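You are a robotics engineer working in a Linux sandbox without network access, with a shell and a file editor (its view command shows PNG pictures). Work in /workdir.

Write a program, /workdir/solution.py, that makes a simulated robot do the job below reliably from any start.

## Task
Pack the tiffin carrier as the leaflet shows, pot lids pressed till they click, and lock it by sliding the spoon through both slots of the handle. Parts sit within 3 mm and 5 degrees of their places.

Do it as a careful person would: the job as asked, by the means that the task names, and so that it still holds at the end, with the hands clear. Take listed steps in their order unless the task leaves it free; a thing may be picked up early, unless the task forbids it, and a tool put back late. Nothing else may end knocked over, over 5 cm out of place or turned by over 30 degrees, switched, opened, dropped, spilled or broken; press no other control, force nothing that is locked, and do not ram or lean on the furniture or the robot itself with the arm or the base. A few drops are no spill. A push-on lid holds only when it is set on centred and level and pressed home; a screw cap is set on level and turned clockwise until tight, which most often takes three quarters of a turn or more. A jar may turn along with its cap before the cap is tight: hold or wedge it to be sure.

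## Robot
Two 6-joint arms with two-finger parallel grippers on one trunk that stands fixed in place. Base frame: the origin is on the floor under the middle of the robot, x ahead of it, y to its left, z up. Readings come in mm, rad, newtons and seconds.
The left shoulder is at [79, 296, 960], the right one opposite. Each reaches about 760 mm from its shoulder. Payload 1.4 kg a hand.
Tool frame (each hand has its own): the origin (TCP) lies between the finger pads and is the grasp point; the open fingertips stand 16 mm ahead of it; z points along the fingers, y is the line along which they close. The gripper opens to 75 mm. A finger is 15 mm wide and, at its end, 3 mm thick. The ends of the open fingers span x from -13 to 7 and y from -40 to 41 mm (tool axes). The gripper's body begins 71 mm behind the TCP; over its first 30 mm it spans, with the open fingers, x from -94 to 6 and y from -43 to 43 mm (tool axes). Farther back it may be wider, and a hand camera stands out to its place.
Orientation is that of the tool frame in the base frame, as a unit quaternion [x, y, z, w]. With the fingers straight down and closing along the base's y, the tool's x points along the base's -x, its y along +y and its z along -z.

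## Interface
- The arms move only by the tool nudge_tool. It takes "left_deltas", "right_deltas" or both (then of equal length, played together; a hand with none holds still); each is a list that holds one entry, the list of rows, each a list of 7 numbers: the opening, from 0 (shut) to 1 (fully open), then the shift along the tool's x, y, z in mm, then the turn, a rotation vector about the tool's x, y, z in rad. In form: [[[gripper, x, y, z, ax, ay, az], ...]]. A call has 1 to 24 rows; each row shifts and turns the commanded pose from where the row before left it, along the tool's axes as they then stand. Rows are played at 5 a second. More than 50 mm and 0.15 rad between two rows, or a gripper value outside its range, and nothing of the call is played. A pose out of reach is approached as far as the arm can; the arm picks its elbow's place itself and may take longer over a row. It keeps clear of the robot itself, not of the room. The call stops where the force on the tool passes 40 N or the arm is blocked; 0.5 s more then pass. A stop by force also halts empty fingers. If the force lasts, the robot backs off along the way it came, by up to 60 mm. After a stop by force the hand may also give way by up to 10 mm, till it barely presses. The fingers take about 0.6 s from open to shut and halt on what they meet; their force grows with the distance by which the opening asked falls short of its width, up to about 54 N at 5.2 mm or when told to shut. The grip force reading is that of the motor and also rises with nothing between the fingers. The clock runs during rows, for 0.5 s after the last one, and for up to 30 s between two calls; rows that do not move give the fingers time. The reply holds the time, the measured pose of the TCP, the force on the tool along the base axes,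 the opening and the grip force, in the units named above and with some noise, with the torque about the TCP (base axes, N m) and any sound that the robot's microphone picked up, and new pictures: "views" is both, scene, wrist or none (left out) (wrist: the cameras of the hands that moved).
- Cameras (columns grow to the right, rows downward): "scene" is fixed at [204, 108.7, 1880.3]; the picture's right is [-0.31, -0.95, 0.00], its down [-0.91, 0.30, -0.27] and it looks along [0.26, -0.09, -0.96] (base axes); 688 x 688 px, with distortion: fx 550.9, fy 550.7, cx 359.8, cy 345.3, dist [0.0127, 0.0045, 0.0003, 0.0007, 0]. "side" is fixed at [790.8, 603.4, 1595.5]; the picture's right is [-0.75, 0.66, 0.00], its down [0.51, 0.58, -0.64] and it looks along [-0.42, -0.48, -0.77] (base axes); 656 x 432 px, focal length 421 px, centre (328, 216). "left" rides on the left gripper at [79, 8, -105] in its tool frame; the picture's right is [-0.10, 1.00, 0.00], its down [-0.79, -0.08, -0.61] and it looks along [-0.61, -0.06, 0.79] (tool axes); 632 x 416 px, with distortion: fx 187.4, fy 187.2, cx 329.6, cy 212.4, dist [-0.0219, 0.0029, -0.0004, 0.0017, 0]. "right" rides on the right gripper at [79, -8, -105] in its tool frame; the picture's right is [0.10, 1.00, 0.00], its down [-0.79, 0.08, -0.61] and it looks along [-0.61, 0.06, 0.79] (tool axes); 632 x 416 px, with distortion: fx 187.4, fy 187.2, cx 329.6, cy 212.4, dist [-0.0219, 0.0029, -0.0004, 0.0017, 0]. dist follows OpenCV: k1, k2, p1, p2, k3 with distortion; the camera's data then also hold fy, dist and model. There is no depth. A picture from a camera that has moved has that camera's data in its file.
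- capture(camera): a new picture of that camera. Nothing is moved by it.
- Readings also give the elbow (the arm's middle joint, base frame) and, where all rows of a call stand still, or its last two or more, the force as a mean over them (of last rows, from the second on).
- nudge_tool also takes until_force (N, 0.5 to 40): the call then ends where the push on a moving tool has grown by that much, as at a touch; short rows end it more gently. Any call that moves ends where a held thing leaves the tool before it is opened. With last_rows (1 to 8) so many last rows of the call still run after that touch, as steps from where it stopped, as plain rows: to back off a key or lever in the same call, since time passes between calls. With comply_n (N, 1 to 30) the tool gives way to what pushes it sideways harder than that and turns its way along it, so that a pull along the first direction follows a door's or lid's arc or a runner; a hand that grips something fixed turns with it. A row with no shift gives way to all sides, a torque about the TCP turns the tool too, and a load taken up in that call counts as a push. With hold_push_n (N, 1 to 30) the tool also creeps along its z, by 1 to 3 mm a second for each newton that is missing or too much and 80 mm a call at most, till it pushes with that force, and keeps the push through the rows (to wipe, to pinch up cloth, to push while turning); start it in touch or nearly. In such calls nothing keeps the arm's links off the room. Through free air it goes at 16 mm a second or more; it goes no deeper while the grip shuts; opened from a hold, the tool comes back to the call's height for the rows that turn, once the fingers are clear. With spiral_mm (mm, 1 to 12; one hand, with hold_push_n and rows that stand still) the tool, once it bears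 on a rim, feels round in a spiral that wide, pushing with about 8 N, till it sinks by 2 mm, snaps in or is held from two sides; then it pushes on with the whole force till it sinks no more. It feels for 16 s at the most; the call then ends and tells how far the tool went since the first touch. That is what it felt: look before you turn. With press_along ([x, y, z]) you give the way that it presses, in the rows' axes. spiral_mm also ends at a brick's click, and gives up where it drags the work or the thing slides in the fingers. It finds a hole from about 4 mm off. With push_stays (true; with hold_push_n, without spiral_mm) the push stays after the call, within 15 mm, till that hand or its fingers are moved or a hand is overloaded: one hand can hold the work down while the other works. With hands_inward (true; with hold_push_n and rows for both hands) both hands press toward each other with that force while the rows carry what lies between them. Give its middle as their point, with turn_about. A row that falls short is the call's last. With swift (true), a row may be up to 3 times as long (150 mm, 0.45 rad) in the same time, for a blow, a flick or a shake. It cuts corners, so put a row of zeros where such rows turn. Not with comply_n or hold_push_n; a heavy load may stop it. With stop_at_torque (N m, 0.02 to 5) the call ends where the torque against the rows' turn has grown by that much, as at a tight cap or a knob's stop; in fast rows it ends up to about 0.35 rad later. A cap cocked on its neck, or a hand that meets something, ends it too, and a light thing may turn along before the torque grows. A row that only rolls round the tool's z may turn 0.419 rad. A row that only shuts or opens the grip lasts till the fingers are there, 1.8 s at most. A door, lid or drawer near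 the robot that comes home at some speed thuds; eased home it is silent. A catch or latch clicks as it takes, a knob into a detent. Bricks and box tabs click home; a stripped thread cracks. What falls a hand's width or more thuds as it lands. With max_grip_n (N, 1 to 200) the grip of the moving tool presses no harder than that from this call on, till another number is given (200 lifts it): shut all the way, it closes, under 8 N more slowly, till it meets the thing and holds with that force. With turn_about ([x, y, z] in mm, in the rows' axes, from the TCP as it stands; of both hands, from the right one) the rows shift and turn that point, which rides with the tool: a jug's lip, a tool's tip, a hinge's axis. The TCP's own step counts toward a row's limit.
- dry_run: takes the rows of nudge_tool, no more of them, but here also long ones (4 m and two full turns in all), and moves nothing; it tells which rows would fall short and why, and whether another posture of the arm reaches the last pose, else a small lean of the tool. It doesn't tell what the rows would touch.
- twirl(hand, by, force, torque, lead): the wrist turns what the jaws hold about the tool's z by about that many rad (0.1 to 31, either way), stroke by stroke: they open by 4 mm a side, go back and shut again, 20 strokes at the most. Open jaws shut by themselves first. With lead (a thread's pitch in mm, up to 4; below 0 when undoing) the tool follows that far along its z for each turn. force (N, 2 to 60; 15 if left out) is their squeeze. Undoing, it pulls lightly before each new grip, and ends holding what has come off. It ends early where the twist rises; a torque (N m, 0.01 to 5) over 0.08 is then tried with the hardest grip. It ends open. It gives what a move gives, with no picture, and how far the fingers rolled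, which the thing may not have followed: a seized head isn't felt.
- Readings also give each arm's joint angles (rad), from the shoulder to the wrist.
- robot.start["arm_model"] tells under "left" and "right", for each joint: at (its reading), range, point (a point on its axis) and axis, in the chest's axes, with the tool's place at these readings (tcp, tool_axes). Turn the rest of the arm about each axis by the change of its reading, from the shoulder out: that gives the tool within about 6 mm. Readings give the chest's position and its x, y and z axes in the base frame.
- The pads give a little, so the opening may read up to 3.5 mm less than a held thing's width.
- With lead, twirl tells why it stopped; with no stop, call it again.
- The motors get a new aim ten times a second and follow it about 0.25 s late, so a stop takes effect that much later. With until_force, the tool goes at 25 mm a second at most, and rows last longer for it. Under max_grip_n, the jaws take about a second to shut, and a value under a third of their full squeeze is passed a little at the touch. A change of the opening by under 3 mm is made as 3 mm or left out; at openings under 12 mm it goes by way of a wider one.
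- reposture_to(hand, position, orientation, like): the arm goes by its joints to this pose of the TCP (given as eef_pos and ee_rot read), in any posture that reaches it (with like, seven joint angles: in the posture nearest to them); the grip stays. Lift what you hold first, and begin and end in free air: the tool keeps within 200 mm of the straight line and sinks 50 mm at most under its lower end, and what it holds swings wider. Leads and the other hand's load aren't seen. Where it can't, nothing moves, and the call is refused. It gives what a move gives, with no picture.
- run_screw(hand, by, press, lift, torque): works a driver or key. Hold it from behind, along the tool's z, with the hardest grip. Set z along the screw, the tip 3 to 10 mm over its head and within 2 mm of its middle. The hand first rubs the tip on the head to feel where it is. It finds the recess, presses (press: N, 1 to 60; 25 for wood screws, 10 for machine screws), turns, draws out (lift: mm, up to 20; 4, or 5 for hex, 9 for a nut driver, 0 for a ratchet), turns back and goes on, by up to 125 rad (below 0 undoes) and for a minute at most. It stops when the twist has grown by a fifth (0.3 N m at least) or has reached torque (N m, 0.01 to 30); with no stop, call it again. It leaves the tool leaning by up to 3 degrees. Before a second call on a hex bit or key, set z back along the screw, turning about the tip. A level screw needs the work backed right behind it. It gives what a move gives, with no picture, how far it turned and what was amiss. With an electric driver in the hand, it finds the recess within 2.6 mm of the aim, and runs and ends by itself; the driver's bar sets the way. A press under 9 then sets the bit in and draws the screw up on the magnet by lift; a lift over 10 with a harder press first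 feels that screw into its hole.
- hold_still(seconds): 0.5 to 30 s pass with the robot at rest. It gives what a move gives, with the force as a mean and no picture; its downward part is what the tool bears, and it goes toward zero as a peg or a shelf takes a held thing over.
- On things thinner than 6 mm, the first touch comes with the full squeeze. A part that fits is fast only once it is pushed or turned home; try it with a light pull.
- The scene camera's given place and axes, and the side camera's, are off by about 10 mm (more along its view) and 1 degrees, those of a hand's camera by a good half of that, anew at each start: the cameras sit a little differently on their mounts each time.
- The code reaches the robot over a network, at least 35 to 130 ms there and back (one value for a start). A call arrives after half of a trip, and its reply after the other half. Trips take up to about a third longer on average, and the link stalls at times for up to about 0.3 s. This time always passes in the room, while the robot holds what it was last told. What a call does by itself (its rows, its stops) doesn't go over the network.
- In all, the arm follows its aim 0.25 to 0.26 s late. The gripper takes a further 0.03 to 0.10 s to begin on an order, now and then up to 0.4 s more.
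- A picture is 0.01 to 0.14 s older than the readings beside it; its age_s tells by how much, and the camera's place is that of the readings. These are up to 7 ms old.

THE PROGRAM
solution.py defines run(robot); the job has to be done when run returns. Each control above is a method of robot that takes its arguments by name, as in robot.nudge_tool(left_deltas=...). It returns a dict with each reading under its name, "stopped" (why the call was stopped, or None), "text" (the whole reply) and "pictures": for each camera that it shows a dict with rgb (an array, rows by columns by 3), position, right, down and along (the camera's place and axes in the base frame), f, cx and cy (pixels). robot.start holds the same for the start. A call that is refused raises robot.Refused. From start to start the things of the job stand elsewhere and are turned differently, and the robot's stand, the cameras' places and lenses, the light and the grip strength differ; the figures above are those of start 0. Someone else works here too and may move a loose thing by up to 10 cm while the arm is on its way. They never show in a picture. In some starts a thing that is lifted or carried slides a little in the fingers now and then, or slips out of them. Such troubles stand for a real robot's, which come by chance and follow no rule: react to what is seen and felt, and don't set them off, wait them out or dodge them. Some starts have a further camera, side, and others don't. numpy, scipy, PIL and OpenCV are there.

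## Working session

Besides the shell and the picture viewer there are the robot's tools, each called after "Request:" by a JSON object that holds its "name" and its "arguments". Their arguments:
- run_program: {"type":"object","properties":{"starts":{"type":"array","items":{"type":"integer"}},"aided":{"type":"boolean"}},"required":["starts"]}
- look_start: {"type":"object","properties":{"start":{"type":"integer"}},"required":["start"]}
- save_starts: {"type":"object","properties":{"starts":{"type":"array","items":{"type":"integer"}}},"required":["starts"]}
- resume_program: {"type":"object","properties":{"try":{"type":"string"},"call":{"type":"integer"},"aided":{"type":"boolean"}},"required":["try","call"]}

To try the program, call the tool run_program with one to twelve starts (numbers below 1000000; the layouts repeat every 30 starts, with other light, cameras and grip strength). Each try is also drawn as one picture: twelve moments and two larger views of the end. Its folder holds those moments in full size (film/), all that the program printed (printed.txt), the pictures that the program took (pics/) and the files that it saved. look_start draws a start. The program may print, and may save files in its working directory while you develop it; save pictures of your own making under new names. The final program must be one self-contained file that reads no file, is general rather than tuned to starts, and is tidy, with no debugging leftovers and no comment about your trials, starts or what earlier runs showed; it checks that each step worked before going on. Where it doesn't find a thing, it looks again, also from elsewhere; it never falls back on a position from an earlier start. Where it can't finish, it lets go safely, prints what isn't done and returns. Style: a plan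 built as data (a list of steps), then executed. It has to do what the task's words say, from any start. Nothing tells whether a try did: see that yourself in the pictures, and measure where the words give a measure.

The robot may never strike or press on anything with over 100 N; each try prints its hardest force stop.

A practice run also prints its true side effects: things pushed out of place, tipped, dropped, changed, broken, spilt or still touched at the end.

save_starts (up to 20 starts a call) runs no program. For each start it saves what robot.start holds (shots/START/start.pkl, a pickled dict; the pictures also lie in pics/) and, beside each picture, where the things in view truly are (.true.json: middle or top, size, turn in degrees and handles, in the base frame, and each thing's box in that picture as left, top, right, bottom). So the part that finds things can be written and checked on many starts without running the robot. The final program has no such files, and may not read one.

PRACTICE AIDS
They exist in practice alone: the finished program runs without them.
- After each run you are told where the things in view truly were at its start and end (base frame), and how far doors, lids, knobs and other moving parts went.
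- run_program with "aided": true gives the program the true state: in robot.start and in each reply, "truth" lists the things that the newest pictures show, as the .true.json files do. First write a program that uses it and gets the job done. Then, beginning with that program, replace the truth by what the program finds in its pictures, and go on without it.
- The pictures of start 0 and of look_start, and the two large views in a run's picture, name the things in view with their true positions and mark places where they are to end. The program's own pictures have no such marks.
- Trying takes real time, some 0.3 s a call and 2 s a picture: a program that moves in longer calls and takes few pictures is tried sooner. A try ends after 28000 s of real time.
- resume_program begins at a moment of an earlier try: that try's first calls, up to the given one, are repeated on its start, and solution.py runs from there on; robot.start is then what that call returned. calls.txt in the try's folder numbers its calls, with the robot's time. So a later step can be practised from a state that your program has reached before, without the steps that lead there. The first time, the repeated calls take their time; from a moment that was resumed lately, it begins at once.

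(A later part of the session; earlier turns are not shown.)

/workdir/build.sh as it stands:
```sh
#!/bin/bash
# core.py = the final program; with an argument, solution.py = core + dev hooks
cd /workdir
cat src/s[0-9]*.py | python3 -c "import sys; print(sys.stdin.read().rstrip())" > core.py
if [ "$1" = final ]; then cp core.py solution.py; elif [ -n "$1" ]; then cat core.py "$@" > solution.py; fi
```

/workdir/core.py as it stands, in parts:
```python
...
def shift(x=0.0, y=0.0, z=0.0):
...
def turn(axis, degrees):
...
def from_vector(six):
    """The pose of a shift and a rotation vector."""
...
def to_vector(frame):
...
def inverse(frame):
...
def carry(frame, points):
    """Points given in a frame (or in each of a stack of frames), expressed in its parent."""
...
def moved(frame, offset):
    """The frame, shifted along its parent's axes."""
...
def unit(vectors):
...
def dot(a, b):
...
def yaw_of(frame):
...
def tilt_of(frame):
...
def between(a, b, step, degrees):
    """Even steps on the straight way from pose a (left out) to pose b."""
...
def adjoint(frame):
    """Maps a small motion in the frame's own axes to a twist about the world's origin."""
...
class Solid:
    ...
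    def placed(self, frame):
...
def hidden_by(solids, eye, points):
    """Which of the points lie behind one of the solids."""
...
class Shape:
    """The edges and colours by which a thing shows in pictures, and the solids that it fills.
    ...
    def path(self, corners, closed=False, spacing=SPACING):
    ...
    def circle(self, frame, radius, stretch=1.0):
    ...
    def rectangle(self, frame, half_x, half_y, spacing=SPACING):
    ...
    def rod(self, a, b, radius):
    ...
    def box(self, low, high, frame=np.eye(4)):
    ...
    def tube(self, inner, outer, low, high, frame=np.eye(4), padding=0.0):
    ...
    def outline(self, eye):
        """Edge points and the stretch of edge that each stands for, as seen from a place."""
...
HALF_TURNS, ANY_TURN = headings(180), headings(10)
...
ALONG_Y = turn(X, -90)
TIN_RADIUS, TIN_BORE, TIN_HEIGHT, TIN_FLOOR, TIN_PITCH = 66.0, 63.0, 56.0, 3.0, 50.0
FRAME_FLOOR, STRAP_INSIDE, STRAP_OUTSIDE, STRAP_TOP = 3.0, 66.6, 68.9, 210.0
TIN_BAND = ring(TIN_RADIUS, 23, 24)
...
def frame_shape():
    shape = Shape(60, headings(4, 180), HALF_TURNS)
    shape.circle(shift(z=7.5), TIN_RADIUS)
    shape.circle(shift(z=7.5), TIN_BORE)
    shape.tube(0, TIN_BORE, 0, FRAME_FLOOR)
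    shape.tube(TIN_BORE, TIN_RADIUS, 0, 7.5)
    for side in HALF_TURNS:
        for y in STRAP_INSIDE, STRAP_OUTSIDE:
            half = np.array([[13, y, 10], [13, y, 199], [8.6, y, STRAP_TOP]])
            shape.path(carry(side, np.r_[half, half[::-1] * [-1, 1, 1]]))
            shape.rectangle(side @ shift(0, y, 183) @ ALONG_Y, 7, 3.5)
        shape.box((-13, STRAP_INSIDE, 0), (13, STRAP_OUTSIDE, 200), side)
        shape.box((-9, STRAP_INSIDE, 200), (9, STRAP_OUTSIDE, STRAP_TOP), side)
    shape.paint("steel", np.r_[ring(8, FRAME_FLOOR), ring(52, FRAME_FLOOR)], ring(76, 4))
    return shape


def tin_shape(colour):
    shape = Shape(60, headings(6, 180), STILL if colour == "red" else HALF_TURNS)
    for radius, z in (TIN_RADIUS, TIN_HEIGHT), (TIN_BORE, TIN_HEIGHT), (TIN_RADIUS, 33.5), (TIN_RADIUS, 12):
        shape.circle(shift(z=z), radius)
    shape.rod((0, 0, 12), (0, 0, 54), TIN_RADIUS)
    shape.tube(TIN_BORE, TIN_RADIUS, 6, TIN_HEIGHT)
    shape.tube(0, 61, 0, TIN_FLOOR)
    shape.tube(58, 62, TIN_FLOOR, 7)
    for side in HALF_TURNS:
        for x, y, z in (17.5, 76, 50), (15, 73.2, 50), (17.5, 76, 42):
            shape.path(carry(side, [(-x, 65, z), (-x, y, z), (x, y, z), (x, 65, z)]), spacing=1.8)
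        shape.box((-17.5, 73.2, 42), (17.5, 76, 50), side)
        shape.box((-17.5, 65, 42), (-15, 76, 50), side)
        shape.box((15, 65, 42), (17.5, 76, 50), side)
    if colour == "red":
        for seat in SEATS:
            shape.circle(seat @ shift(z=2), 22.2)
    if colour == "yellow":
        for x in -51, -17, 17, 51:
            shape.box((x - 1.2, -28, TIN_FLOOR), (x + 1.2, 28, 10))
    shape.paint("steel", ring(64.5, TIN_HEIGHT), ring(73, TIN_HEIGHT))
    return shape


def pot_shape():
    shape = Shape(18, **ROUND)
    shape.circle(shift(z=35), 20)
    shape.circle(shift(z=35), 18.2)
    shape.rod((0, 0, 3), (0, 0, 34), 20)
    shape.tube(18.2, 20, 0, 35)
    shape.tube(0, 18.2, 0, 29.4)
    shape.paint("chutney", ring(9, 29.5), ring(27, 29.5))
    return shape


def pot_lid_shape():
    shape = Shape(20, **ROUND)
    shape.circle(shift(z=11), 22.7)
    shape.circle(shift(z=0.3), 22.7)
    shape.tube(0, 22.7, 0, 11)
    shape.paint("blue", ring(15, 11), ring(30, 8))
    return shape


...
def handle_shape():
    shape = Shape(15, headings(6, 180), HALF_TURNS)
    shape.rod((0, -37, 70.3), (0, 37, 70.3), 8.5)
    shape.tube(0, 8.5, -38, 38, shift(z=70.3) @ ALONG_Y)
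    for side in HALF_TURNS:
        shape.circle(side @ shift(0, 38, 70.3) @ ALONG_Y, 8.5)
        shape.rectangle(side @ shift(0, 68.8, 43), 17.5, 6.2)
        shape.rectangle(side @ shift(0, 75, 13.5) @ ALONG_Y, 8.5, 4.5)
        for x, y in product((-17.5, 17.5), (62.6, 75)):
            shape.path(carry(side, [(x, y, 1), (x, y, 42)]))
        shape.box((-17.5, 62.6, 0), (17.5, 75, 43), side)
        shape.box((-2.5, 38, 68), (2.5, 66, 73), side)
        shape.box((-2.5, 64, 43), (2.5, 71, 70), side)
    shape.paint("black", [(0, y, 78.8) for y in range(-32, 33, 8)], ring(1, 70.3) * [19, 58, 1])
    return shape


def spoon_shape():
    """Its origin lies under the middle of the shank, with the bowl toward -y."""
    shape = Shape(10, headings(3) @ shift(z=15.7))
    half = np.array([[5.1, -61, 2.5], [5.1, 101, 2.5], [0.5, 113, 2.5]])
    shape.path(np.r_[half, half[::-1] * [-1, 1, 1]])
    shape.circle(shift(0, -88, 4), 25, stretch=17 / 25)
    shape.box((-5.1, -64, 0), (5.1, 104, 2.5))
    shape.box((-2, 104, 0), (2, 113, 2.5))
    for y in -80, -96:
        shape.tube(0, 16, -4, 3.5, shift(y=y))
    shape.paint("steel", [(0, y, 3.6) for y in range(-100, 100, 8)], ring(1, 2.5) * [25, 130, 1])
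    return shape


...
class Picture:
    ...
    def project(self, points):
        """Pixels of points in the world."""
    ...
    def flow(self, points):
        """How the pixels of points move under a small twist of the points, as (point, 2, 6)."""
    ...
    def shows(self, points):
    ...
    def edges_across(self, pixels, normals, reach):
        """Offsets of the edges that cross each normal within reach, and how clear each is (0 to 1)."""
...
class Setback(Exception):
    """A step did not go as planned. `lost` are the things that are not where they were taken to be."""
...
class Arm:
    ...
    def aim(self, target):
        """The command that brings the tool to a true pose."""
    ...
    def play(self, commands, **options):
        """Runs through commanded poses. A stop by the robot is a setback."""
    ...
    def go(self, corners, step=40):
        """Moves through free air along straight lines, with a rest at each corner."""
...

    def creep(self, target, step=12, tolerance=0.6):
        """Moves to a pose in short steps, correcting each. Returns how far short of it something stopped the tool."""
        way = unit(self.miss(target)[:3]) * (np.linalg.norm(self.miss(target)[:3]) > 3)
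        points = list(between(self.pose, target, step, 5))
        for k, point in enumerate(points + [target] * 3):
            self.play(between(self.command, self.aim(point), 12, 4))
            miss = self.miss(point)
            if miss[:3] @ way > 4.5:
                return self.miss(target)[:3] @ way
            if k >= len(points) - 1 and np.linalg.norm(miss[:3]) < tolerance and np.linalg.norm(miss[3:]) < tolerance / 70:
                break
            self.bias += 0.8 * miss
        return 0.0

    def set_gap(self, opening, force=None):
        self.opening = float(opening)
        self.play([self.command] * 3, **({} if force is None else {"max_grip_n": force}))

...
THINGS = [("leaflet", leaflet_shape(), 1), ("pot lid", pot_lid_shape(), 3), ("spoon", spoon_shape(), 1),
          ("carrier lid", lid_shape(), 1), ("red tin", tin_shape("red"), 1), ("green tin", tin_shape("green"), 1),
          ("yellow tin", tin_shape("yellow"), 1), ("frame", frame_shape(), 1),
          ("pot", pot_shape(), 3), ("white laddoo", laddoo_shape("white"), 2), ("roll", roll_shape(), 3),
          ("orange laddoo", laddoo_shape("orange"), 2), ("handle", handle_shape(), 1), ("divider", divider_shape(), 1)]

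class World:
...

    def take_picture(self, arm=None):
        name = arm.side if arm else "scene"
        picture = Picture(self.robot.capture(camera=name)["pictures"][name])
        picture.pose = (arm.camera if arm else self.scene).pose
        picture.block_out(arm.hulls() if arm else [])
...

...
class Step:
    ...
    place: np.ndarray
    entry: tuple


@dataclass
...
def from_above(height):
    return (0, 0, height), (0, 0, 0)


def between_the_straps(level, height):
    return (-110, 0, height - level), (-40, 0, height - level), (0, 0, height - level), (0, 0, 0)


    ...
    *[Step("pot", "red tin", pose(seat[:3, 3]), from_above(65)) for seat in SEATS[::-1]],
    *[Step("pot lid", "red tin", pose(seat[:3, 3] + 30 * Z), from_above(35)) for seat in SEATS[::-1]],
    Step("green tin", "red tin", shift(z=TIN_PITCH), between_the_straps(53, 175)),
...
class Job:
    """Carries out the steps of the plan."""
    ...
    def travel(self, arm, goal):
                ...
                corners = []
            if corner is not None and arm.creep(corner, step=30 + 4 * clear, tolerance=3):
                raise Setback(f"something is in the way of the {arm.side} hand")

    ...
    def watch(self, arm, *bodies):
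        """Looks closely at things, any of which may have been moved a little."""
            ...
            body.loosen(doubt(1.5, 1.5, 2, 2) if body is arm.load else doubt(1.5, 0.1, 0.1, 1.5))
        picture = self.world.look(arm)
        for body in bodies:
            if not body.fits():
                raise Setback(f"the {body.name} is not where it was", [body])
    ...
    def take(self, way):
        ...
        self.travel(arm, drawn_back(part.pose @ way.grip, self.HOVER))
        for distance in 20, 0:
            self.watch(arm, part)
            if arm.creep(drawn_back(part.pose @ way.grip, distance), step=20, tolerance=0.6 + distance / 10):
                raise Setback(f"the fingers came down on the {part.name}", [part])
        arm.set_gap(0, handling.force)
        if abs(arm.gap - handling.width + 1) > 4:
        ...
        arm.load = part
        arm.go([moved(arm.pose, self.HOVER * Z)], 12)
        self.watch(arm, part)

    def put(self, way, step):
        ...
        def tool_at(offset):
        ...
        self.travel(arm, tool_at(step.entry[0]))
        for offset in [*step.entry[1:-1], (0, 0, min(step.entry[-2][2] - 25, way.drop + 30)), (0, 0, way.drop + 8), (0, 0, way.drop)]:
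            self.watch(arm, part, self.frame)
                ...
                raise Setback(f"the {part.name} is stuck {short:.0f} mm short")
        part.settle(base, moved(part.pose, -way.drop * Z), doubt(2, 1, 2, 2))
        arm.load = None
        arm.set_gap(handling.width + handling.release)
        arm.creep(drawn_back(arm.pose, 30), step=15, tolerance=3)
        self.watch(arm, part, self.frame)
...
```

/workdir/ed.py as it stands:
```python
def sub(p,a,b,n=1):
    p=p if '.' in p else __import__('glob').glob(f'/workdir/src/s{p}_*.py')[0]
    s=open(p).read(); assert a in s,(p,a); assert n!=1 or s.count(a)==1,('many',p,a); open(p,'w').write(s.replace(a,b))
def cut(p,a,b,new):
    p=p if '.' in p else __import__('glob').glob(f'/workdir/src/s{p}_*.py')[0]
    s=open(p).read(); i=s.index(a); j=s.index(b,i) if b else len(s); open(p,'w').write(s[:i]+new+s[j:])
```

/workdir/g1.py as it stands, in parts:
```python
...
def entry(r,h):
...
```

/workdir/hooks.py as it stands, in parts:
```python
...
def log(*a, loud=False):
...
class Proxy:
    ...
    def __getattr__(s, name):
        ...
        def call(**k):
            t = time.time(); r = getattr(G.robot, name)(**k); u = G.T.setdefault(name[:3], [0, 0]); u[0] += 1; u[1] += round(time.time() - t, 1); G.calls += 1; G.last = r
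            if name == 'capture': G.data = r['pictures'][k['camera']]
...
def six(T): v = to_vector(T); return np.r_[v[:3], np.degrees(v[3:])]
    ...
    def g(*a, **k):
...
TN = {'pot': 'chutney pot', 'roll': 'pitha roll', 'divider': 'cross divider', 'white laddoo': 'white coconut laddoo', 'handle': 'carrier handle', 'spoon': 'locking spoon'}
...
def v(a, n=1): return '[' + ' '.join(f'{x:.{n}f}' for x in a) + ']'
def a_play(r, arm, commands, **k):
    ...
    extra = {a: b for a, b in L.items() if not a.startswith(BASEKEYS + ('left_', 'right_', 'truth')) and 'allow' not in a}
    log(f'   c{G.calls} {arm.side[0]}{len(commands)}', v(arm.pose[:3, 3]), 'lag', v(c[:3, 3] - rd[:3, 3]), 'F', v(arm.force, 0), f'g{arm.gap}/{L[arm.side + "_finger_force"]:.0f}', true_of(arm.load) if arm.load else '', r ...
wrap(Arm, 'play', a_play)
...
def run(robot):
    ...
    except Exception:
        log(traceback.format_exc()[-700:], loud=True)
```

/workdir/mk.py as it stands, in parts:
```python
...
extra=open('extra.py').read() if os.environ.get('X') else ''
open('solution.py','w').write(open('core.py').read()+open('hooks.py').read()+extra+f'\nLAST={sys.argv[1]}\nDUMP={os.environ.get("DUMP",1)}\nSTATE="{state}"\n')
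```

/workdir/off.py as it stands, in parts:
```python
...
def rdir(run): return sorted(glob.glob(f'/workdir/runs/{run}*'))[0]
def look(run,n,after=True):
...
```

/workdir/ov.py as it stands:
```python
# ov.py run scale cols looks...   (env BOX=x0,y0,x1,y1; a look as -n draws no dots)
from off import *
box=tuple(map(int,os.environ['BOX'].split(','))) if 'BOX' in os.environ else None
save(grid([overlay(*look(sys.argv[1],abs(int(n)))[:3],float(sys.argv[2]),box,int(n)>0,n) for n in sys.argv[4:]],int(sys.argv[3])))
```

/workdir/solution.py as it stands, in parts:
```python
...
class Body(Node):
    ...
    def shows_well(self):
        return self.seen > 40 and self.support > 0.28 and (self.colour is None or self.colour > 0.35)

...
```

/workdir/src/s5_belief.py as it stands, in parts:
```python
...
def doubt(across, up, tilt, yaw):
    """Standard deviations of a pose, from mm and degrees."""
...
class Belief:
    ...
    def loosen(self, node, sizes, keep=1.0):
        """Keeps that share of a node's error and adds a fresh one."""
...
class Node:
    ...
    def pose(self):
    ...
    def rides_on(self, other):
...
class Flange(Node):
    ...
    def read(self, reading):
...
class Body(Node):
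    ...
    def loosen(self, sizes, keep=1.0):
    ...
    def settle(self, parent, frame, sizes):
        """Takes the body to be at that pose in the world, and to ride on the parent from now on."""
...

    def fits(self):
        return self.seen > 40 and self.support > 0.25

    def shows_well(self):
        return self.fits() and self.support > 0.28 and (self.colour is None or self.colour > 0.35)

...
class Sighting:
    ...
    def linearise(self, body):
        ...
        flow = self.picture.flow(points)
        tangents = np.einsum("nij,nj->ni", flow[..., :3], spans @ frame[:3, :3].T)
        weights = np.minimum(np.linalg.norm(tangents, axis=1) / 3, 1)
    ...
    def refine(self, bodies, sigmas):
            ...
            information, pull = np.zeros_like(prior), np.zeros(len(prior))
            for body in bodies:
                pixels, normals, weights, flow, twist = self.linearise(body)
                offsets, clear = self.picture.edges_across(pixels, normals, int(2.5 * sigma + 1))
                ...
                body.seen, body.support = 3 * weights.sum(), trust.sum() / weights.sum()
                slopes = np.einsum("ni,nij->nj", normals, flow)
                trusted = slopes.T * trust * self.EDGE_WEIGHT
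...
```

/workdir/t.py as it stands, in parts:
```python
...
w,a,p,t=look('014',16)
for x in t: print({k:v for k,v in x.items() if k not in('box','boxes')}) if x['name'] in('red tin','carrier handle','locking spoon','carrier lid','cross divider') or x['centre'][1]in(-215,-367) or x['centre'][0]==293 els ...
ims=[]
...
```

View /workdir/v/m0.png

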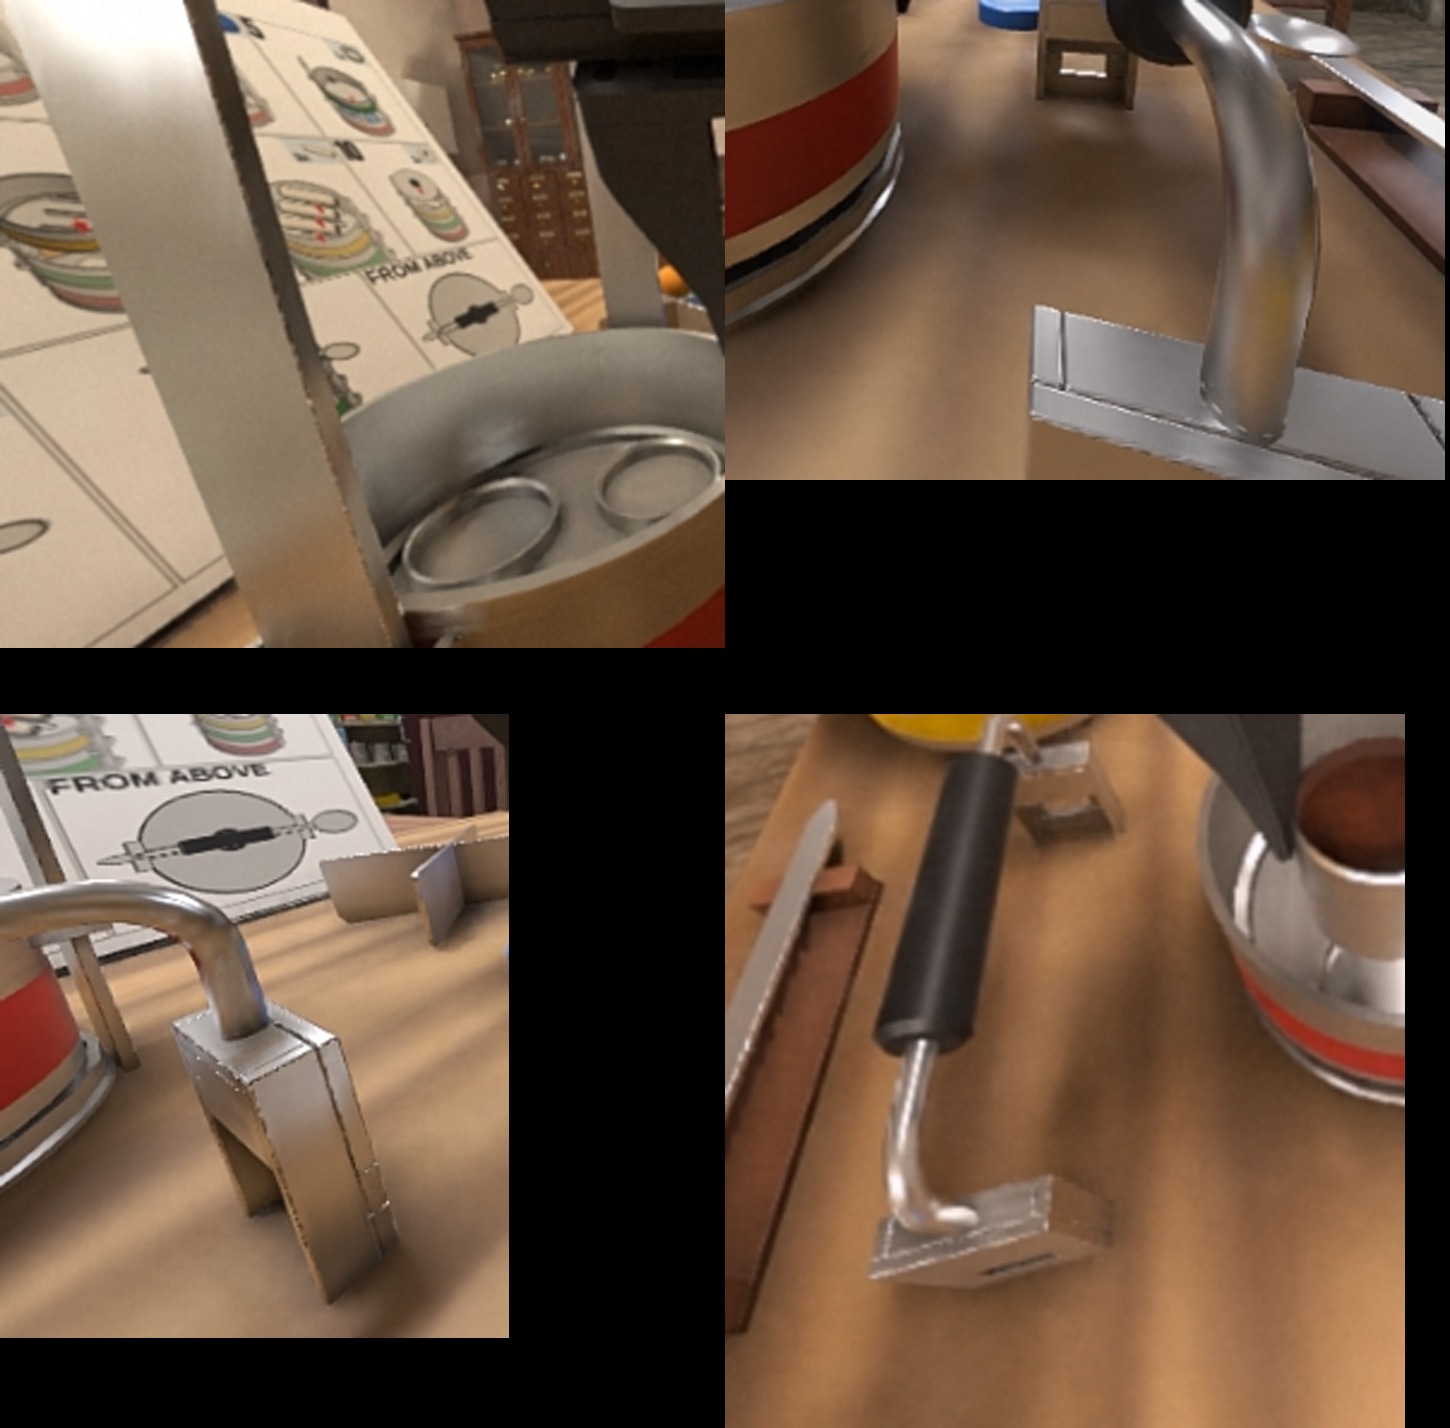

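```bash
cd /workdir && export OMP_NUM_THREADS=1; cat > cal.py <<'E'
# bundle calibration of shapes: cal.py run:looks ...   shapes in calshapes.py
from off import *
import json
exec(open('calshapes.py').read())
if os.path.exists('cal.json'): P.update({k:x for k,x in json.load(open('cal.json')).items() if k in P and k not in RESET})
CEN={'red tin':28,'green tin':28,'pot':17.5,'roll':10.2,'divider':18,'orange laddoo':17.7,'white laddoo':17.7,'carrier lid':12.3,'handle':39.4,'spoon':-0.9}
def shapes(P):
    S={n:s for n,s,_ in THINGS}
    for n,f in BUILD.items(): S[n]=f(types.SimpleNamespace(**P))
    return S
looks=[]; poses={}; prior={}
for arg in sys.argv[1:]:
    run,rg=arg.split(':'); ns=[n for r in rg.split(',') for n in range(int(r.split('-')[0]),int(r.split('-')[-1])+1)]
    ep=0
    for n in range(min(ns),max(ns)+1):
        try: w,a,p,t=look(run,n)
        except FileNotFoundError: continue
        if a is None: continue
        w0,a0=look(run,n,False)[:2]; st=rdir(run).split('start')[1]
        near=a.load is not None and a.load.name not in('pot',) and np.linalg.norm((a.load.pose-w['frame'].pose)[:2,3])<100
        ep+=near
        if n in ns and t:
            def tr(b,G=np.eye(4)):
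                c=[x for x in t if x['name']==TN.get(b.name,b.name)]; o=carry(G@b.pose,[0,0,CEN.get(b.name,0)])
                x=min(c,key=lambda x:np.linalg.norm(x['centre']-o),default=None)
                return x if x and np.linalg.norm(x['centre']-o)<(40 if G[0,3]==0 else 8) else None
            pr=[(carry(b.pose,[0,0,CEN[b.name]]),tr(b)['centre']) for b in w.bodies if tr(b)]; A,B=np.array(pr).transpose(1,0,2)
            G=pose(np.median(B-A,0)); k=np.linalg.norm(carry(G,A)-B,axis=1)<12; A,B=A[k],B[k]
            R=Rotation.align_vectors((B-B.mean(0))*[1,1,0],(A-A.mean(0))*[1,1,0])[0].as_matrix() if len(A)>2 else np.eye(3); G=pose(B.mean(0)-R@A.mean(0),R)
            keys=[]
            for i,(b,b0) in enumerate(zip(w.bodies,w0.bodies)):
                x=tr(b,G); T=G@b.pose; held=b0 is a0.load; stack=b0.parent is not None or b.name=='frame'
                key=(run,i,'h',n) if held else (run,i,'s',ep) if stack else (st,i,tuple(x['centre']) if x else 0)
                sd=doubt(4,4,4,4) if held else doubt(4,2,1,4) if b0.parent is not None else doubt(5,.02,.02,4)
                if not stack and tilt_of(T)<3: T=pose((*T[:2,3],759 if b.name!='spoon' else T[2,3]))@turn(Z,yaw_of(T)); sd[2]=.02 if b.name!='spoon' else 2
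                if x:
                    if x['tilt']==0:
                        y=x['yaw']+90*round((yaw_of(T)-x['yaw'])/90); T=pose(T[:3,3])@turn(Z,y); sd[3:]=np.radians(.25 if stack else .05)
                    d=x['centre']-carry(T,[0,0,CEN[b.name]]); d[2]*=stack; T=moved(T,d); sd[:2]=.3 if stack or b.name=='carrier lid' else .1
                    if stack: sd[2]=.4
                if key not in poses: poses[key]=T; prior[key]=(T,sd)
                keys.append(key)
            ck=(run,n); poses[ck]=G@p.pose; prior[ck]=(poses[ck],doubt(3,3,1,1)); looks.append((ck,p,keys,[b.name for b in w.bodies]))
        ep+=near
slot={k:6*i for i,k in enumerate(poses)}; names=[k for k in P if k not in FIXED]; N0=6*len(poses); N=N0+len(names); P0=dict(P)
for it,sg in enumerate(SIG):
    S=shapes(P); SD=[shapes({**P,k:P[k]+1e-3}) for k in names]; H=np.zeros((N,N)); g=np.zeros(N); stat={}
    for ck,p,keys,nm in looks:
        p.pose=poses[ck]; eye=p.pose[:3,3]; solids=[s.placed(poses[k]) for k,n in zip(keys,nm) for s in S[n].solids]
        for k,n in zip(keys,nm):
            T=poses[k]; e=carry(inverse(T),eye); L,D=S[n].outline(e); W=carry(T,L); ok=p.shows(W); ok[ok]=~hidden_by(solids,eye,W[ok])
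            if ok.sum()<6: continue
            W=W[ok]; fl=p.flow(W); tg=np.einsum('nij,nj->ni',fl[...,:3],D[ok]@T[:3,:3].T); wt=np.minimum(np.linalg.norm(tg,axis=1)/3,1.5); nr=unit(tg[:,::-1]*[1,-1])
            off,cl=p.edges_across(p.project(W),nr,int(2.5*sg+1)); ne=cl*np.exp(-.5*(off/sg)**2); tot=ne.sum(1); trust=np.minimum(tot,1)*tot/(tot+.15); r=dot(ne,off)/np.maximum(tot,1e-9)
            sl=np.einsum('ni,nij->nj',nr,fl); J=[sl@adjoint(T),-sl@adjoint(p.pose)]; ix=[*range(slot[k],slot[k]+6),*range(slot[ck],slot[ck]+6)]
            if n in BUILD:
                for j,s2 in enumerate(SD):
                    L2=s2[n].outline(e)[0]
                    if L2.shape==L.shape and abs(L2-L).max()>0: J.append(dot(sl[:,:3],((L2-L)[ok]*1e3)@T[:3,:3].T)[:,None]); ix.append(N0+j); q=abs(L2-L)[ok].max(1)>0; stat.setdefault(names[j],np.zeros(2)); stat[names[j]]+=[(trust*wt)[q].sum(),wt[q].sum()]
            J=np.hstack(J); Jw=J.T*trust*wt*.3; H[np.ix_(ix,ix)]+=Jw@J; g[ix]+=Jw@r; stat.setdefault(n,np.zeros(2)); stat[n]+=[(trust*wt).sum(),wt.sum()]
    for k,(T,sd) in prior.items():
        i=slice(slot[k],slot[k]+6); H[i,i]+=np.diag(sd**-2.); g[i]-=to_vector(inverse(T)@poses[k])/sd**2
    for j,k in enumerate(names): H[N0+j,N0+j]+=1/4; g[N0+j]-=(P[k]-P0[k])/4
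    d=np.linalg.solve(H,g)*(1.4 if sg<1.2 else 1)
    for k in poses: poses[k]=poses[k]@from_vector(d[slot[k]:slot[k]+6])
    for j,k in enumerate(names): P[k]+=d[N0+j]
sd=np.sqrt(np.diag(np.linalg.inv(H))[N0:])
print('; '.join(f'{k} {P0[k]:.1f}>{P[k]:.2f}±{s:.2f} s{stat[k][0]/stat[k][1]:.2f}' for k,s in zip(names,sd) if k in stat))
print({k:round(float(x[0]/x[1]),2) for k,x in stat.items() if k in S})
json.dump(P,open('cal.json','w')); pickle.dump((poses,[(l[0],l[2]) for l in looks]),open('cal.pkl','wb'))
if os.environ.get('SHOW'):
    for k in poses:
        if len(k)>2 and k[1]==list(looks[0][3]).index(os.environ['SHOW']): print(k,v(six(poses[k])))
E
cat > calshapes.py <<'E'
SIG=(2.5,2,2,1.5,1.5,1.2,1,1,.8,.8,.7,.7,.7)
P=dict(fr=66,fri=63,frz=7.5,frb=66,si=67.5,so=70.5,sw=13,stz=199,stw=8.6,st=210,slz=183,slw=7,slh=3.5,
 tr=66,tri=63,th=56,b1=33.5,b0=12,lw=17.5,lwi=15,lo=76,li=73.2,lt=50,lb=42,rr=22.2,rz=5,rs=34,
 pr=20,pri=18.2,ph=35,cr=22.7,ch=11,
 hz=70.3,hr=8.5,hl=38,hw=17.5,hi=62.6,ho=75,ht=43,hsz=13.5,hsw=8.5,hsh=4.5,hiz=22,
 pw=5.1,pt=2.5,p0=-61,p1=101,p2=113,by=-88,bz=4,bl=25,bw=17,
 dl=60,dt=1.3,dh=36,kr=14.2,kz=24,kd=8)
FIXED=('tr','th','pt','ph'); RESET=()
def c_frame(p):
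    s=frame_shape(); s.points=s.spans=np.zeros((0,3)); s.solids=[]
    s.circle(shift(z=p.frz),p.fr); s.circle(shift(z=p.frz),p.fri); s.circle(shift(z=.2),p.frb); s.tube(0,p.fri,0,4); s.tube(p.fri,p.fr,0,p.frz)
    for side in HALF_TURNS:
        for y in p.si,p.so:
            half=np.array([[p.sw,y,10],[p.sw,y,p.stz],[p.stw,y,p.st]]); s.path(carry(side,np.r_[half,half[::-1]*[-1,1,1]])); s.rectangle(side@shift(0,y,p.slz)@ALONG_Y,p.slw,p.slh)
        s.box((-p.sw,p.si,0),(p.sw,p.so,p.stz),side); s.box((-p.stw,p.si,p.stz),(p.stw,p.so,p.st),side)
    return s
def c_tin(colour):
    def f(p):
        s=Shape()
        for r,z in (p.tr,p.th),(p.tri,p.th),(p.tr,p.b1),(p.tr,p.b0): s.circle(shift(z=z),r)
        s.rod((0,0,12),(0,0,54),p.tr); s.tube(p.tri,p.tr,6,p.th); s.tube(0,61,0,3); s.tube(58,62,3,7)
        for side in HALF_TURNS:
            for x,y,z in (p.lw,p.lo,p.lt),(p.lwi,p.li,p.lt),(p.lw,p.lo,p.lb): s.path(carry(side,[(-x,65,z),(-x,y,z),(x,y,z),(x,65,z)]),spacing=1.8)
            s.box((-p.lw,p.li,p.lb),(p.lw,p.lo,p.lt),side); s.box((-p.lw,65,p.lb),(-p.lwi,p.lo,p.lt),side); s.box((p.lwi,65,p.lb),(p.lw,p.lo,p.lt),side)
        if colour=='red':
            for a in 0,120,240: s.circle(turn(Z,a)@shift(p.rs,0,p.rz),p.rr)
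        return s
    return f
def c_pot(p):
    s=Shape(); s.circle(shift(z=p.ph),p.pr); s.circle(shift(z=p.ph),p.pri); s.rod((0,0,3),(0,0,34),p.pr); s.tube(p.pri,p.pr,0,35); s.tube(0,18.2,0,29.4); return s
def c_cap(p):
    s=Shape(); s.circle(shift(z=p.ch),p.cr); s.circle(shift(z=.3),p.cr); s.tube(0,p.cr,0,p.ch); return s
def c_handle(p):
    s=Shape(); s.rod((0,-37,p.hz),(0,37,p.hz),p.hr); s.tube(0,p.hr,-p.hl,p.hl,shift(z=p.hz)@ALONG_Y)
    for side in HALF_TURNS:
        s.circle(side@shift(0,p.hl,p.hz)@ALONG_Y,p.hr); s.rectangle(side@shift(0,(p.hi+p.ho)/2,p.ht),p.hw,(p.ho-p.hi)/2); s.rectangle(side@shift(0,p.ho,p.hsz)@ALONG_Y,p.hsw,p.hsh)
        for x,y in product((-p.hw,p.hw),(p.hi,p.ho)): s.path(carry(side,[(x,y,1),(x,y,42)]))
        s.path(carry(side,[(-14,p.hi,p.hiz),(14,p.hi,p.hiz)]))
        s.box((-p.hw,p.hi,0),(p.hw,p.ho,p.ht),side); s.box((-2.5,38,68),(2.5,66,73),side); s.box((-2.5,64,43),(2.5,71,70),side)
    return s
def c_spoon(p):
    s=Shape(); half=np.array([[p.pw,p.p0,p.pt],[p.pw,p.p1,p.pt],[.5,p.p2,p.pt]]); s.path(np.r_[half,half[::-1]*[-1,1,1]]); s.circle(shift(0,p.by,p.bz),p.bl,stretch=p.bw/p.bl); s.solids=spoon_shape().solids; return s
def c_div(p):
    s=Shape()
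    for a in 45,-45:
        b=turn(Z,a); s.rectangle(b@shift(z=p.dh),p.dl,p.dt); s.box((-p.dl,-p.dt,0),(p.dl,p.dt,p.dh),b)
        for x in -p.dl,p.dl: s.path(carry(b,[(x,0,1),(x,0,35)]))
    return s
def c_lid(p):
    s=Shape(); s.circle(shift(z=p.kd),66); s.circle(shift(z=p.kz),p.kr); s.tube(0,66,5.5,p.kd); s.tube(0,61,0,5.5); s.tube(0,p.kr,8,p.kz); return s
BUILD={'frame':c_frame,'red tin':c_tin('red'),'green tin':c_tin('green'),'yellow tin':c_tin('yellow'),'pot':c_pot,'pot lid':c_cap,'handle':c_handle,'spoon':c_spoon,'divider':c_div,'carrier lid':c_lid}
E
rm -f cal.json; time SHOW=frame python3 cal.py 013_start2:2-14 014:13-16 013_start5:2-16
```

```text
fr 66.0>65.39±0.15 s0.38; fri 63.0>63.00±0.16 s0.33; frz 7.5>7.03±0.20 s0.36; frb 66.0>65.34±0.20 s0.26; si 67.5>67.67±0.10 s0.46; so 70.5>70.38±0.09 s0.37; sw 13.0>12.94±0.08 s0.42; stz 199.0>199.32±0.99 s0.42; stw 8.6>8.31±0.64 s0.40; st 210.0>210.78±0.39 s0.41; slz 183.0>182.15±0.36 s0.19; slw 7.0>7.01±0.73 s0.19; slh 3.5>2.90±0.34 s0.19; tri 63.0>62.72±0.05 s0.48; b1 33.5>34.25±0.05 s0.52; b0 12.0>12.58±0.07 s0.53; lw 17.5>17.40±0.10 s0.39; lwi 15.0>14.79±0.12 s0.62; lo 76.0>75.76±0.07 s0.39; li 73.2>73.21±0.08 s0.62; lt 50.0>50.04±0.06 s0.51; lb 42.0>40.26±0.10 s0.32; rr 22.2>22.21±0.26 s0.14; rz 5.0>6.01±0.36 s0.14; rs 34.0>34.13±0.36 s0.14; pr 20.0>17.88±0.07 s0.54; pri 18.2>17.88±0.07 s0.55; cr 22.7>22.69±0.13 s0.58; ch 11.0>11.36±0.18 s0.58; hz 70.3>70.12±0.13 s0.50; hr 8.5>8.70±0.05 s0.50; hl 38.0>38.03±0.19 s0.44; hw 17.5>17.29±0.08 s0.41; hi 62.6>63.75±0.11 s0.39; ho 75.0>74.88±0.12 s0.39; ht 43.0>42.84±0.15 s0.48; hsz 13.5>13.20±0.59 s0.22; hsw 8.5>8.27±0.84 s0.21; hsh 4.5>4.91±0.57 s0.22; hiz 22.0>22.33±0.35 s0.23; pw 5.1>5.06±0.05 s0.63; p0 -61.0>-61.00±2.00 s0.64; p1 101.0>101.48±1.77 s0.63; p2 113.0>113.43±1.73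 s0.38; by -88.0>-88.31±0.18 s0.56; bz 4.0>4.00±0.19 s0.56; bl 25.0>25.59±0.13 s0.56; bw 17.0>17.10±0.09 s0.56; dl 60.0>59.48±0.42 s0.41; dt 1.3>0.11±0.22 s0.46; dh 36.0>34.38±0.24 s0.46; kr 14.2>14.19±0.64 s0.55; kz 24.0>23.76±0.40 s0.55; kd 8.0>8.25±0.32 s0.49
{'leaflet': 0.56, 'pot lid': 0.58, 'spoon': 0.6, 'carrier lid': 0.5, 'red tin': 0.46, 'green tin': 0.48, 'yellow tin': 0.47, 'frame': 0.38, 'pot': 0.55, 'white laddoo': 0.51, 'roll': 0.44, 'orange laddoo': 0.44, 'handle': 0.43, 'divider': 0.41}
('013_start2', 9, 's', 0) [484.1 -50.1 759.0 -0.0 0.1 0.1]
('013_start2', 9, 's', np.int64(1)) [482.2 -48.8 759.1 -0.0 0.3 0.7]
('013_start2', 9, 's', np.int64(3)) [482.2 -48.0 759.1 0.0 0.3 0.6]
('013_start2', 9, 's', np.int64(5)) [481.8 -46.8 759.2 0.1 0.2 -0.0]
('013_start2', 9, 's', np.int64(7)) [481.7 -45.3 759.1 0.1 0.2 0.2]
('013_start2', 9, 's', np.int64(8)) [483.3 -46.5 759.1 0.1 0.1 -0.3]
('014', 9, 's', 0) [483.6 -46.1 759.1 0.1 0.1 -0.2]
('013_start5', 9, 's', 0) [534.7 -50.1 759.0 -0.0 0.0 0.1]
('013_start5', 9, 's', np.int64(1)) [531.9 -48.8 759.0 -0.1 0.1 0.3]
('013_start5', 9, 's', np.int64(3)) [532.1 -48.3 759.0 -0.1 0.1 1.1]
('013_start5', 9, 's', np.int64(5)) [529.8 -46.5 759.0 -0.1 0.0 1.3]
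('013_start5', 9, 's', np.int64(7)) [529.4 -45.7 759.0 -0.0 -0.0 1.4]
('013_start5', 9, 's', np.int64(8)) [529.4 -44.4 759.0 -0.0 -0.1 2.7]
real	0m37.616s
user	0m37.271s
sys	0m0.264s
```

```bash
cd /workdir && export OMP_NUM_THREADS=1; python3 - <<'E'
from ed import *
sub('2',"TIN_RADIUS, TIN_BORE, TIN_HEIGHT, TIN_FLOOR, TIN_PITCH = 66.0, 63.0,","TIN_RADIUS, TIN_BORE, TIN_HEIGHT, TIN_FLOOR, TIN_PITCH = 66.0, 62.8,")
sub('2',"= 3.0, 66.6, 68.9, 210.0","= 3.7, 67.6, 70.4, 210.7")
sub('2',"""    shape.circle(shift(z=7.5), TIN_RADIUS)
    shape.circle(shift(z=7.5), TIN_BORE)
    shape.tube(0, TIN_BORE, 0, FRAME_FLOOR)
    shape.tube(TIN_BORE, TIN_RADIUS, 0, 7.5)""","""    shape.circle(shift(z=7), 65.4)
    shape.circle(shift(z=7), TIN_BORE)
    shape.tube(0, TIN_BORE, 0, FRAME_FLOOR)
    shape.tube(TIN_BORE, 65.4, 0, 7)""")
sub('2',"[8.6, y, STRAP_TOP]","[8.3, y, STRAP_TOP]")
sub('2',"shift(0, y, 183) @ ALONG_Y, 7, 3.5","shift(0, y, 182.5) @ ALONG_Y, 7, 3.3")
sub('2',"(TIN_RADIUS, 33.5), (TIN_RADIUS, 12)","(TIN_RADIUS, 34.2), (TIN_RADIUS, 12.6)")
sub('2',"(17.5, 76, 50), (15, 73.2, 50), (17.5, 76, 42)","(17.4, 75.8, 50), (14.8, 73.2, 50), (17.4, 75.8, 40.2)")
sub('2',", 42), (17.5, 76, 50)",", 40), (17.5, 76, 50)",2); sub('2',"65, 42), (-15","65, 40), (-15")
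sub('2',"seat @ shift(z=2), 22.2","seat @ shift(z=3), 22.2")
sub('2',"shape.circle(shift(z=35), 18.2)","shape.circle(shift(z=35), 18)")
sub('2',"shape.circle(shift(z=11), 22.7)","shape.circle(shift(z=11.3), 22.7)")
sub('2',"shift(0, 68.8, 43), 17.5, 6.2","shift(0, 69.3, 42.8), 17.3, 5.6")
sub('2',"product((-17.5, 17.5), (62.6, 75))","product((-17.3, 17.3), (63.7, 74.9))")
sub('2',"shape.box((-17.5, 62.6, 0), (17.5, 75, 43), side)","shape.box((-17.3, 63.7, 0), (17.3, 74.9, 42.8), side)")
sub('2',"shift(0, -88, 4), 25, stretch=17 / 25","shift(0, -88.2, 4), 25.5, stretch=17 / 25.5")
cut('7',"    def creep(","    def set_gap",'''    def creep(self, target, tolerance=1.0, leg=50):
        """Moves straight to a pose and corrects what friction leaves. Returns how far short something stopped it."""
        way = unit(self.miss(target)[:3]) * (np.linalg.norm(self.miss(target)[:3]) > 3)
        points = list(between(self.pose, target, leg, 20))
        for k, point in enumerate(points + [target] * 4):
            self.play(between(self.command, self.aim(point), 14, 4))
            miss = self.miss(point)
            if miss[:3] @ way > 4.5:
                return self.miss(target)[:3] @ way
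            if k >= len(points) - 1 and np.linalg.norm(miss[:3]) < tolerance and np.linalg.norm(miss[3:]) < tolerance / 70:
                break
            self.bias += 0.7 * miss
        return 0.0

''')
sub('7',"    def take_picture(",'''    def fits(self, body):
        """Whether the last picture showed a body, with what rides on it, where it is taken to be."""
        riders = [other for other in self.bodies if other.rides_on(body)]
        seen = sum(other.seen for other in riders)
        return seen > 40 and sum(other.seen * other.support for other in riders) > 0.25 * seen

    def take_picture(''')
sub('5',"""    def fits(self):
        return self.seen > 40 and self.support > 0.25

""","")
sub('5',"return self.fits() and self.support > 0.28","return self.seen > 40 and self.support > 0.28")
sub('9',"if not body.fits():","if not self.world.fits(body):")
sub('9',"arm.creep(corner, step=30 + 4 * clear, tolerance=3)","arm.creep(corner, 3, leg=40 + 8 * clear)")
cut('9',"        for distance in 20, 0:","        arm.set_gap(0,","""        self.watch(arm, part)
        if arm.creep(part.pose @ way.grip, 1.5, leg=35):
            raise Setback(f"the fingers came down on the {part.name}", [part])
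""")
sub('9',"""        arm.go([moved(arm.pose, self.HOVER * Z)], 12)
        self.watch(arm, part)
""","""        arm.go([moved(arm.pose, self.HOVER * Z)], 15)
""")
cut('9',"        for offset in [*step.entry[1:-1]","        part.settle(base,","""        for offset in step.entry[1:]:
            self.watch(arm, part, self.frame)
            short = arm.creep(tool_at(np.maximum(offset, (-np.inf, -np.inf, way.drop))), 1.0)
            if short:
                raise Setback(f"the {part.name} is stuck {short:.0f} mm short")
        step.finish(self, arm, part)
""")
sub('9',"step=15, tolerance=3","4")
sub('9',"    entry: tuple\n","    entry: tuple\n    finish: object = lambda *a: None\n")
sub('9',"return (0, 0, height), (0, 0, 0)","return (0, 0, height), (0, 0, 12), (0, 0, 0)")
sub('9',"return (-110, 0, height - level), (-40, 0, height - level), (0, 0, height - level), (0, 0, 0)","return (-80, 0, height - level), (0, 0, height - level), (0, 0, 10), (0, 0, 0)")
sub('9',"30 * Z), from_above(35))","31 * Z), from_above(35), lambda j, a, p: j.press(a, p))")
sub('hooks.py',"        log(traceback.format_exc()[-700:], loud=True)","        log(traceback.format_exc()[-900:]); print(traceback.format_exc().splitlines()[-1])\n    log('END', G.calls, round(time.time() - G.t0), round(time.process_time()), G.T, G.last.get('time_s'))")
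E
cat > extra.py <<'E'
def press(job, arm, part):
    job.world.look(arm)
    for k in range(16):
        arm.play([moved(arm.command, -1.5*Z)]); 
        if k in (3,15): job.watch(arm, part)
        if abs(arm.force[2])>32: break
    log(G.last['text'])
    arm.play([moved(arm.command, (1.5*k-3)*Z)])
Job.press=press
E
X=1 python3 mk.py 4 013_start2 1
```

```text
runs/013_start2 ['STEP 1 pot call 72 real 194\n']
```

Request:
{"name": "resume_program", "arguments": {"try": "013_start2", "call": 72, "aided": true}}

```text
start 2: the program ran to its end; ended at 124 s after 16 calls; force stops 0; side effects: tc pot1 is still touched; picture: runs/015_start2/film.png
truly, at the start (base frame, mm): red tin middle [370.0, 295.0, 787.0], turned -90.0 degrees; chutney pot middle [320.0, -215.0, 776.0], turned 0.0 degrees; chutney pot middle [320.0, -285.0, 776.0], turned -90.0 degrees; chutney pot middle [320.0, -355.0, 776.0], turned -90.0 degrees; pitha roll middle [293.0, -440.0, 769.0], turned -90.0 degrees; cross divider middle [500.0, -240.0, 777.0], turned 0.0 degrees; orange laddoo middle [470.0, -367.0, 777.0], turned 0.0 degrees; white coconut laddoo middle [470.0, -437.0, 777.0], turned 0.0 degrees; green tin middle [530.0, 295.0, 787.0], turned -90.0 degrees; orange laddoo middle [540.0, -367.0, 777.0], turned 0.0 degrees; pitha roll middle [345.0, -440.0, 769.0], turned -90.0 degrees; pitha roll middle [397.0, -440.0, 769.0], turned -90.0 degrees; white coconut laddoo middle [540.0, -437.0, 777.0], turned 0.0 degrees; carrier lid middle [514.0, 147.0, 771.0], turned 2.0 degrees; carrier handle middle [360.0, -50.0, 798.0], turned -90.0 degrees; locking spoon middle [275.0, -72.0, 775.0], turned -90.0 degrees
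truly, at the end (base frame, mm): red tin middle [482.0, -45.0, 791.0], turned -90.0 degrees; chutney pot middle [320.0, -215.0, 776.0], turned 0.0 degrees; chutney pot middle [467.0, -76.0, 795.0], turned -9.0 degrees; chutney pot middle [320.0, -355.0, 776.0], turned -90.0 degrees; pitha roll middle [293.0, -440.0, 769.0], turned -90.0 degrees; cross divider middle [500.0, -240.0, 777.0], turned 0.0 degrees; orange laddoo middle [470.0, -367.0, 777.0], turned 0.0 degrees; white coconut laddoo middle [470.0, -437.0, 777.0], turned 0.0 degrees; green tin middle [530.0, 295.0, 787.0], turned -90.0 degrees; orange laddoo middle [540.0, -367.0, 777.0], turned 0.0 degrees; pitha roll middle [345.0, -440.0, 769.0], turned -90.0 degrees; pitha roll middle [397.0, -440.0, 769.0], turned -90.0 degrees; white coconut laddoo middle [540.0, -437.0, 777.0], turned 0.0 degrees; carrier lid middle [514.0, 147.0, 771.0], turned 2.0 degrees; carrier handle middle [360.0, -50.0, 798.0], turned -90.0 degrees; locking spoon middle [275.0, -72.0, 775.0], turned -90.0 degrees
core.Setback: the frame is not where it was
```

```bash
cd /workdir; ls runs | tail -1; grep -h "STEP\|WAY\|FRAME\|Setback\|DONE\|END\|LOOK" runs/015*/log.txt | cut -c1-330
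```

```text
015_start2
STEP 1 pot call 72 real 1 cpu 0 {}
 WAY pot right cost 3.3 drop 0 from [ 310.3 -259.3  758.9] pick h-10 p5 r0 put h69 p5 r-0 grip [-4.1  0.  39.5]
  LOOK 13 c75 r hand[-2.4 1.2 0.5 -0.2 -0.2 -0.2] fg0.54  | pot 284 s0.47 c0.6 d[-0.1 -1.3 -0.0 0.0 -0.0 0.0]
  LOOK 14 c85 r hand[1.5 0.4 1.2 0.2 0.0 -0.1] fg0.49  | red tin 874 s0.21 c-1.0 d[-0.1 0.0 0.0 0.0 0.0 -0.0] | frame 425 s0.44 c-1.0 d[1.7 0.2 -0.0 -0.1 -0.0 0.4] | pot 209 s0.43 c0.0 d[0.0 -0.2 0.1 0.2 -0.5 -0.0]
  LOOK 15 c88 r hand[1.0 -0.1 0.1 0.1 -0.0 -0.0] fg0.40  | red tin 843 s0.19 c-1.0 d[-0.0 0.0 0.0 0.0 0.0 0.0] | frame 218 s0.35 c-1.0 d[-0.2 0.0 0.0 -0.0 -0.0 -0.3] | pot 203 s0.39 c0.0 d[-0.1 -0.2 0.2 -0.3 -0.2 -0.0]
    raise Setback(f"the {body.name} is not where it was", [body])
core.Setback: the frame is not where it was
END 88 59 3 {'nud': [13, 50.4], 'cap': [3, 4.699999999999999]} None
```

```bash
cd /workdir && export OMP_NUM_THREADS=1; BOX=170,20,490,230 python3 ov.py 015 2.2 2 14 15
```

```text
(no output)
```

View /workdir/v/m0.png

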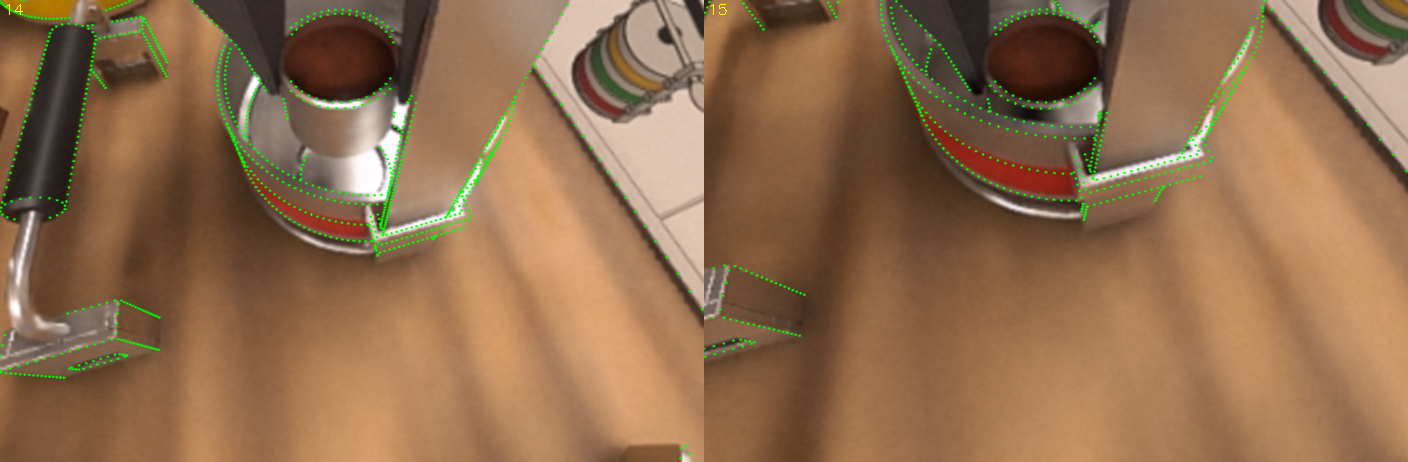

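```bash
cd /workdir && export OMP_NUM_THREADS=1; python3 - <<'E'
from ed import *
cut('9',"        for body in bodies:\n            body.loosen","        picture = self.world.look(arm)","""        for body in self.world.bodies:
            if body is arm.load:
                body.loosen(doubt(1.5, 1.5, 2, 2))
            elif body in bodies and body.parent is None:
                body.loosen(doubt(1.5, 0.1, 0.1, 1.5))
            elif any(map(body.rides_on, bodies)):
                body.loosen(doubt(0.3, 0.1, 0.1, 0.5))
""")
sub('hooks.py',"u[0] += 1; u[1] +=","G.dt = time.time() - t; u[0] += 1; u[1] +=")
sub('hooks.py',"log(f'   c{G.calls} {arm.side[0]}{len(commands)}',","log(f'   c{G.calls} {arm.side[0]}{len(commands)} t{L[\"time_s\"]:.1f} r{G.dt:.1f}',")
E
X=1 python3 mk.py 4
```

```text
(no output)
```

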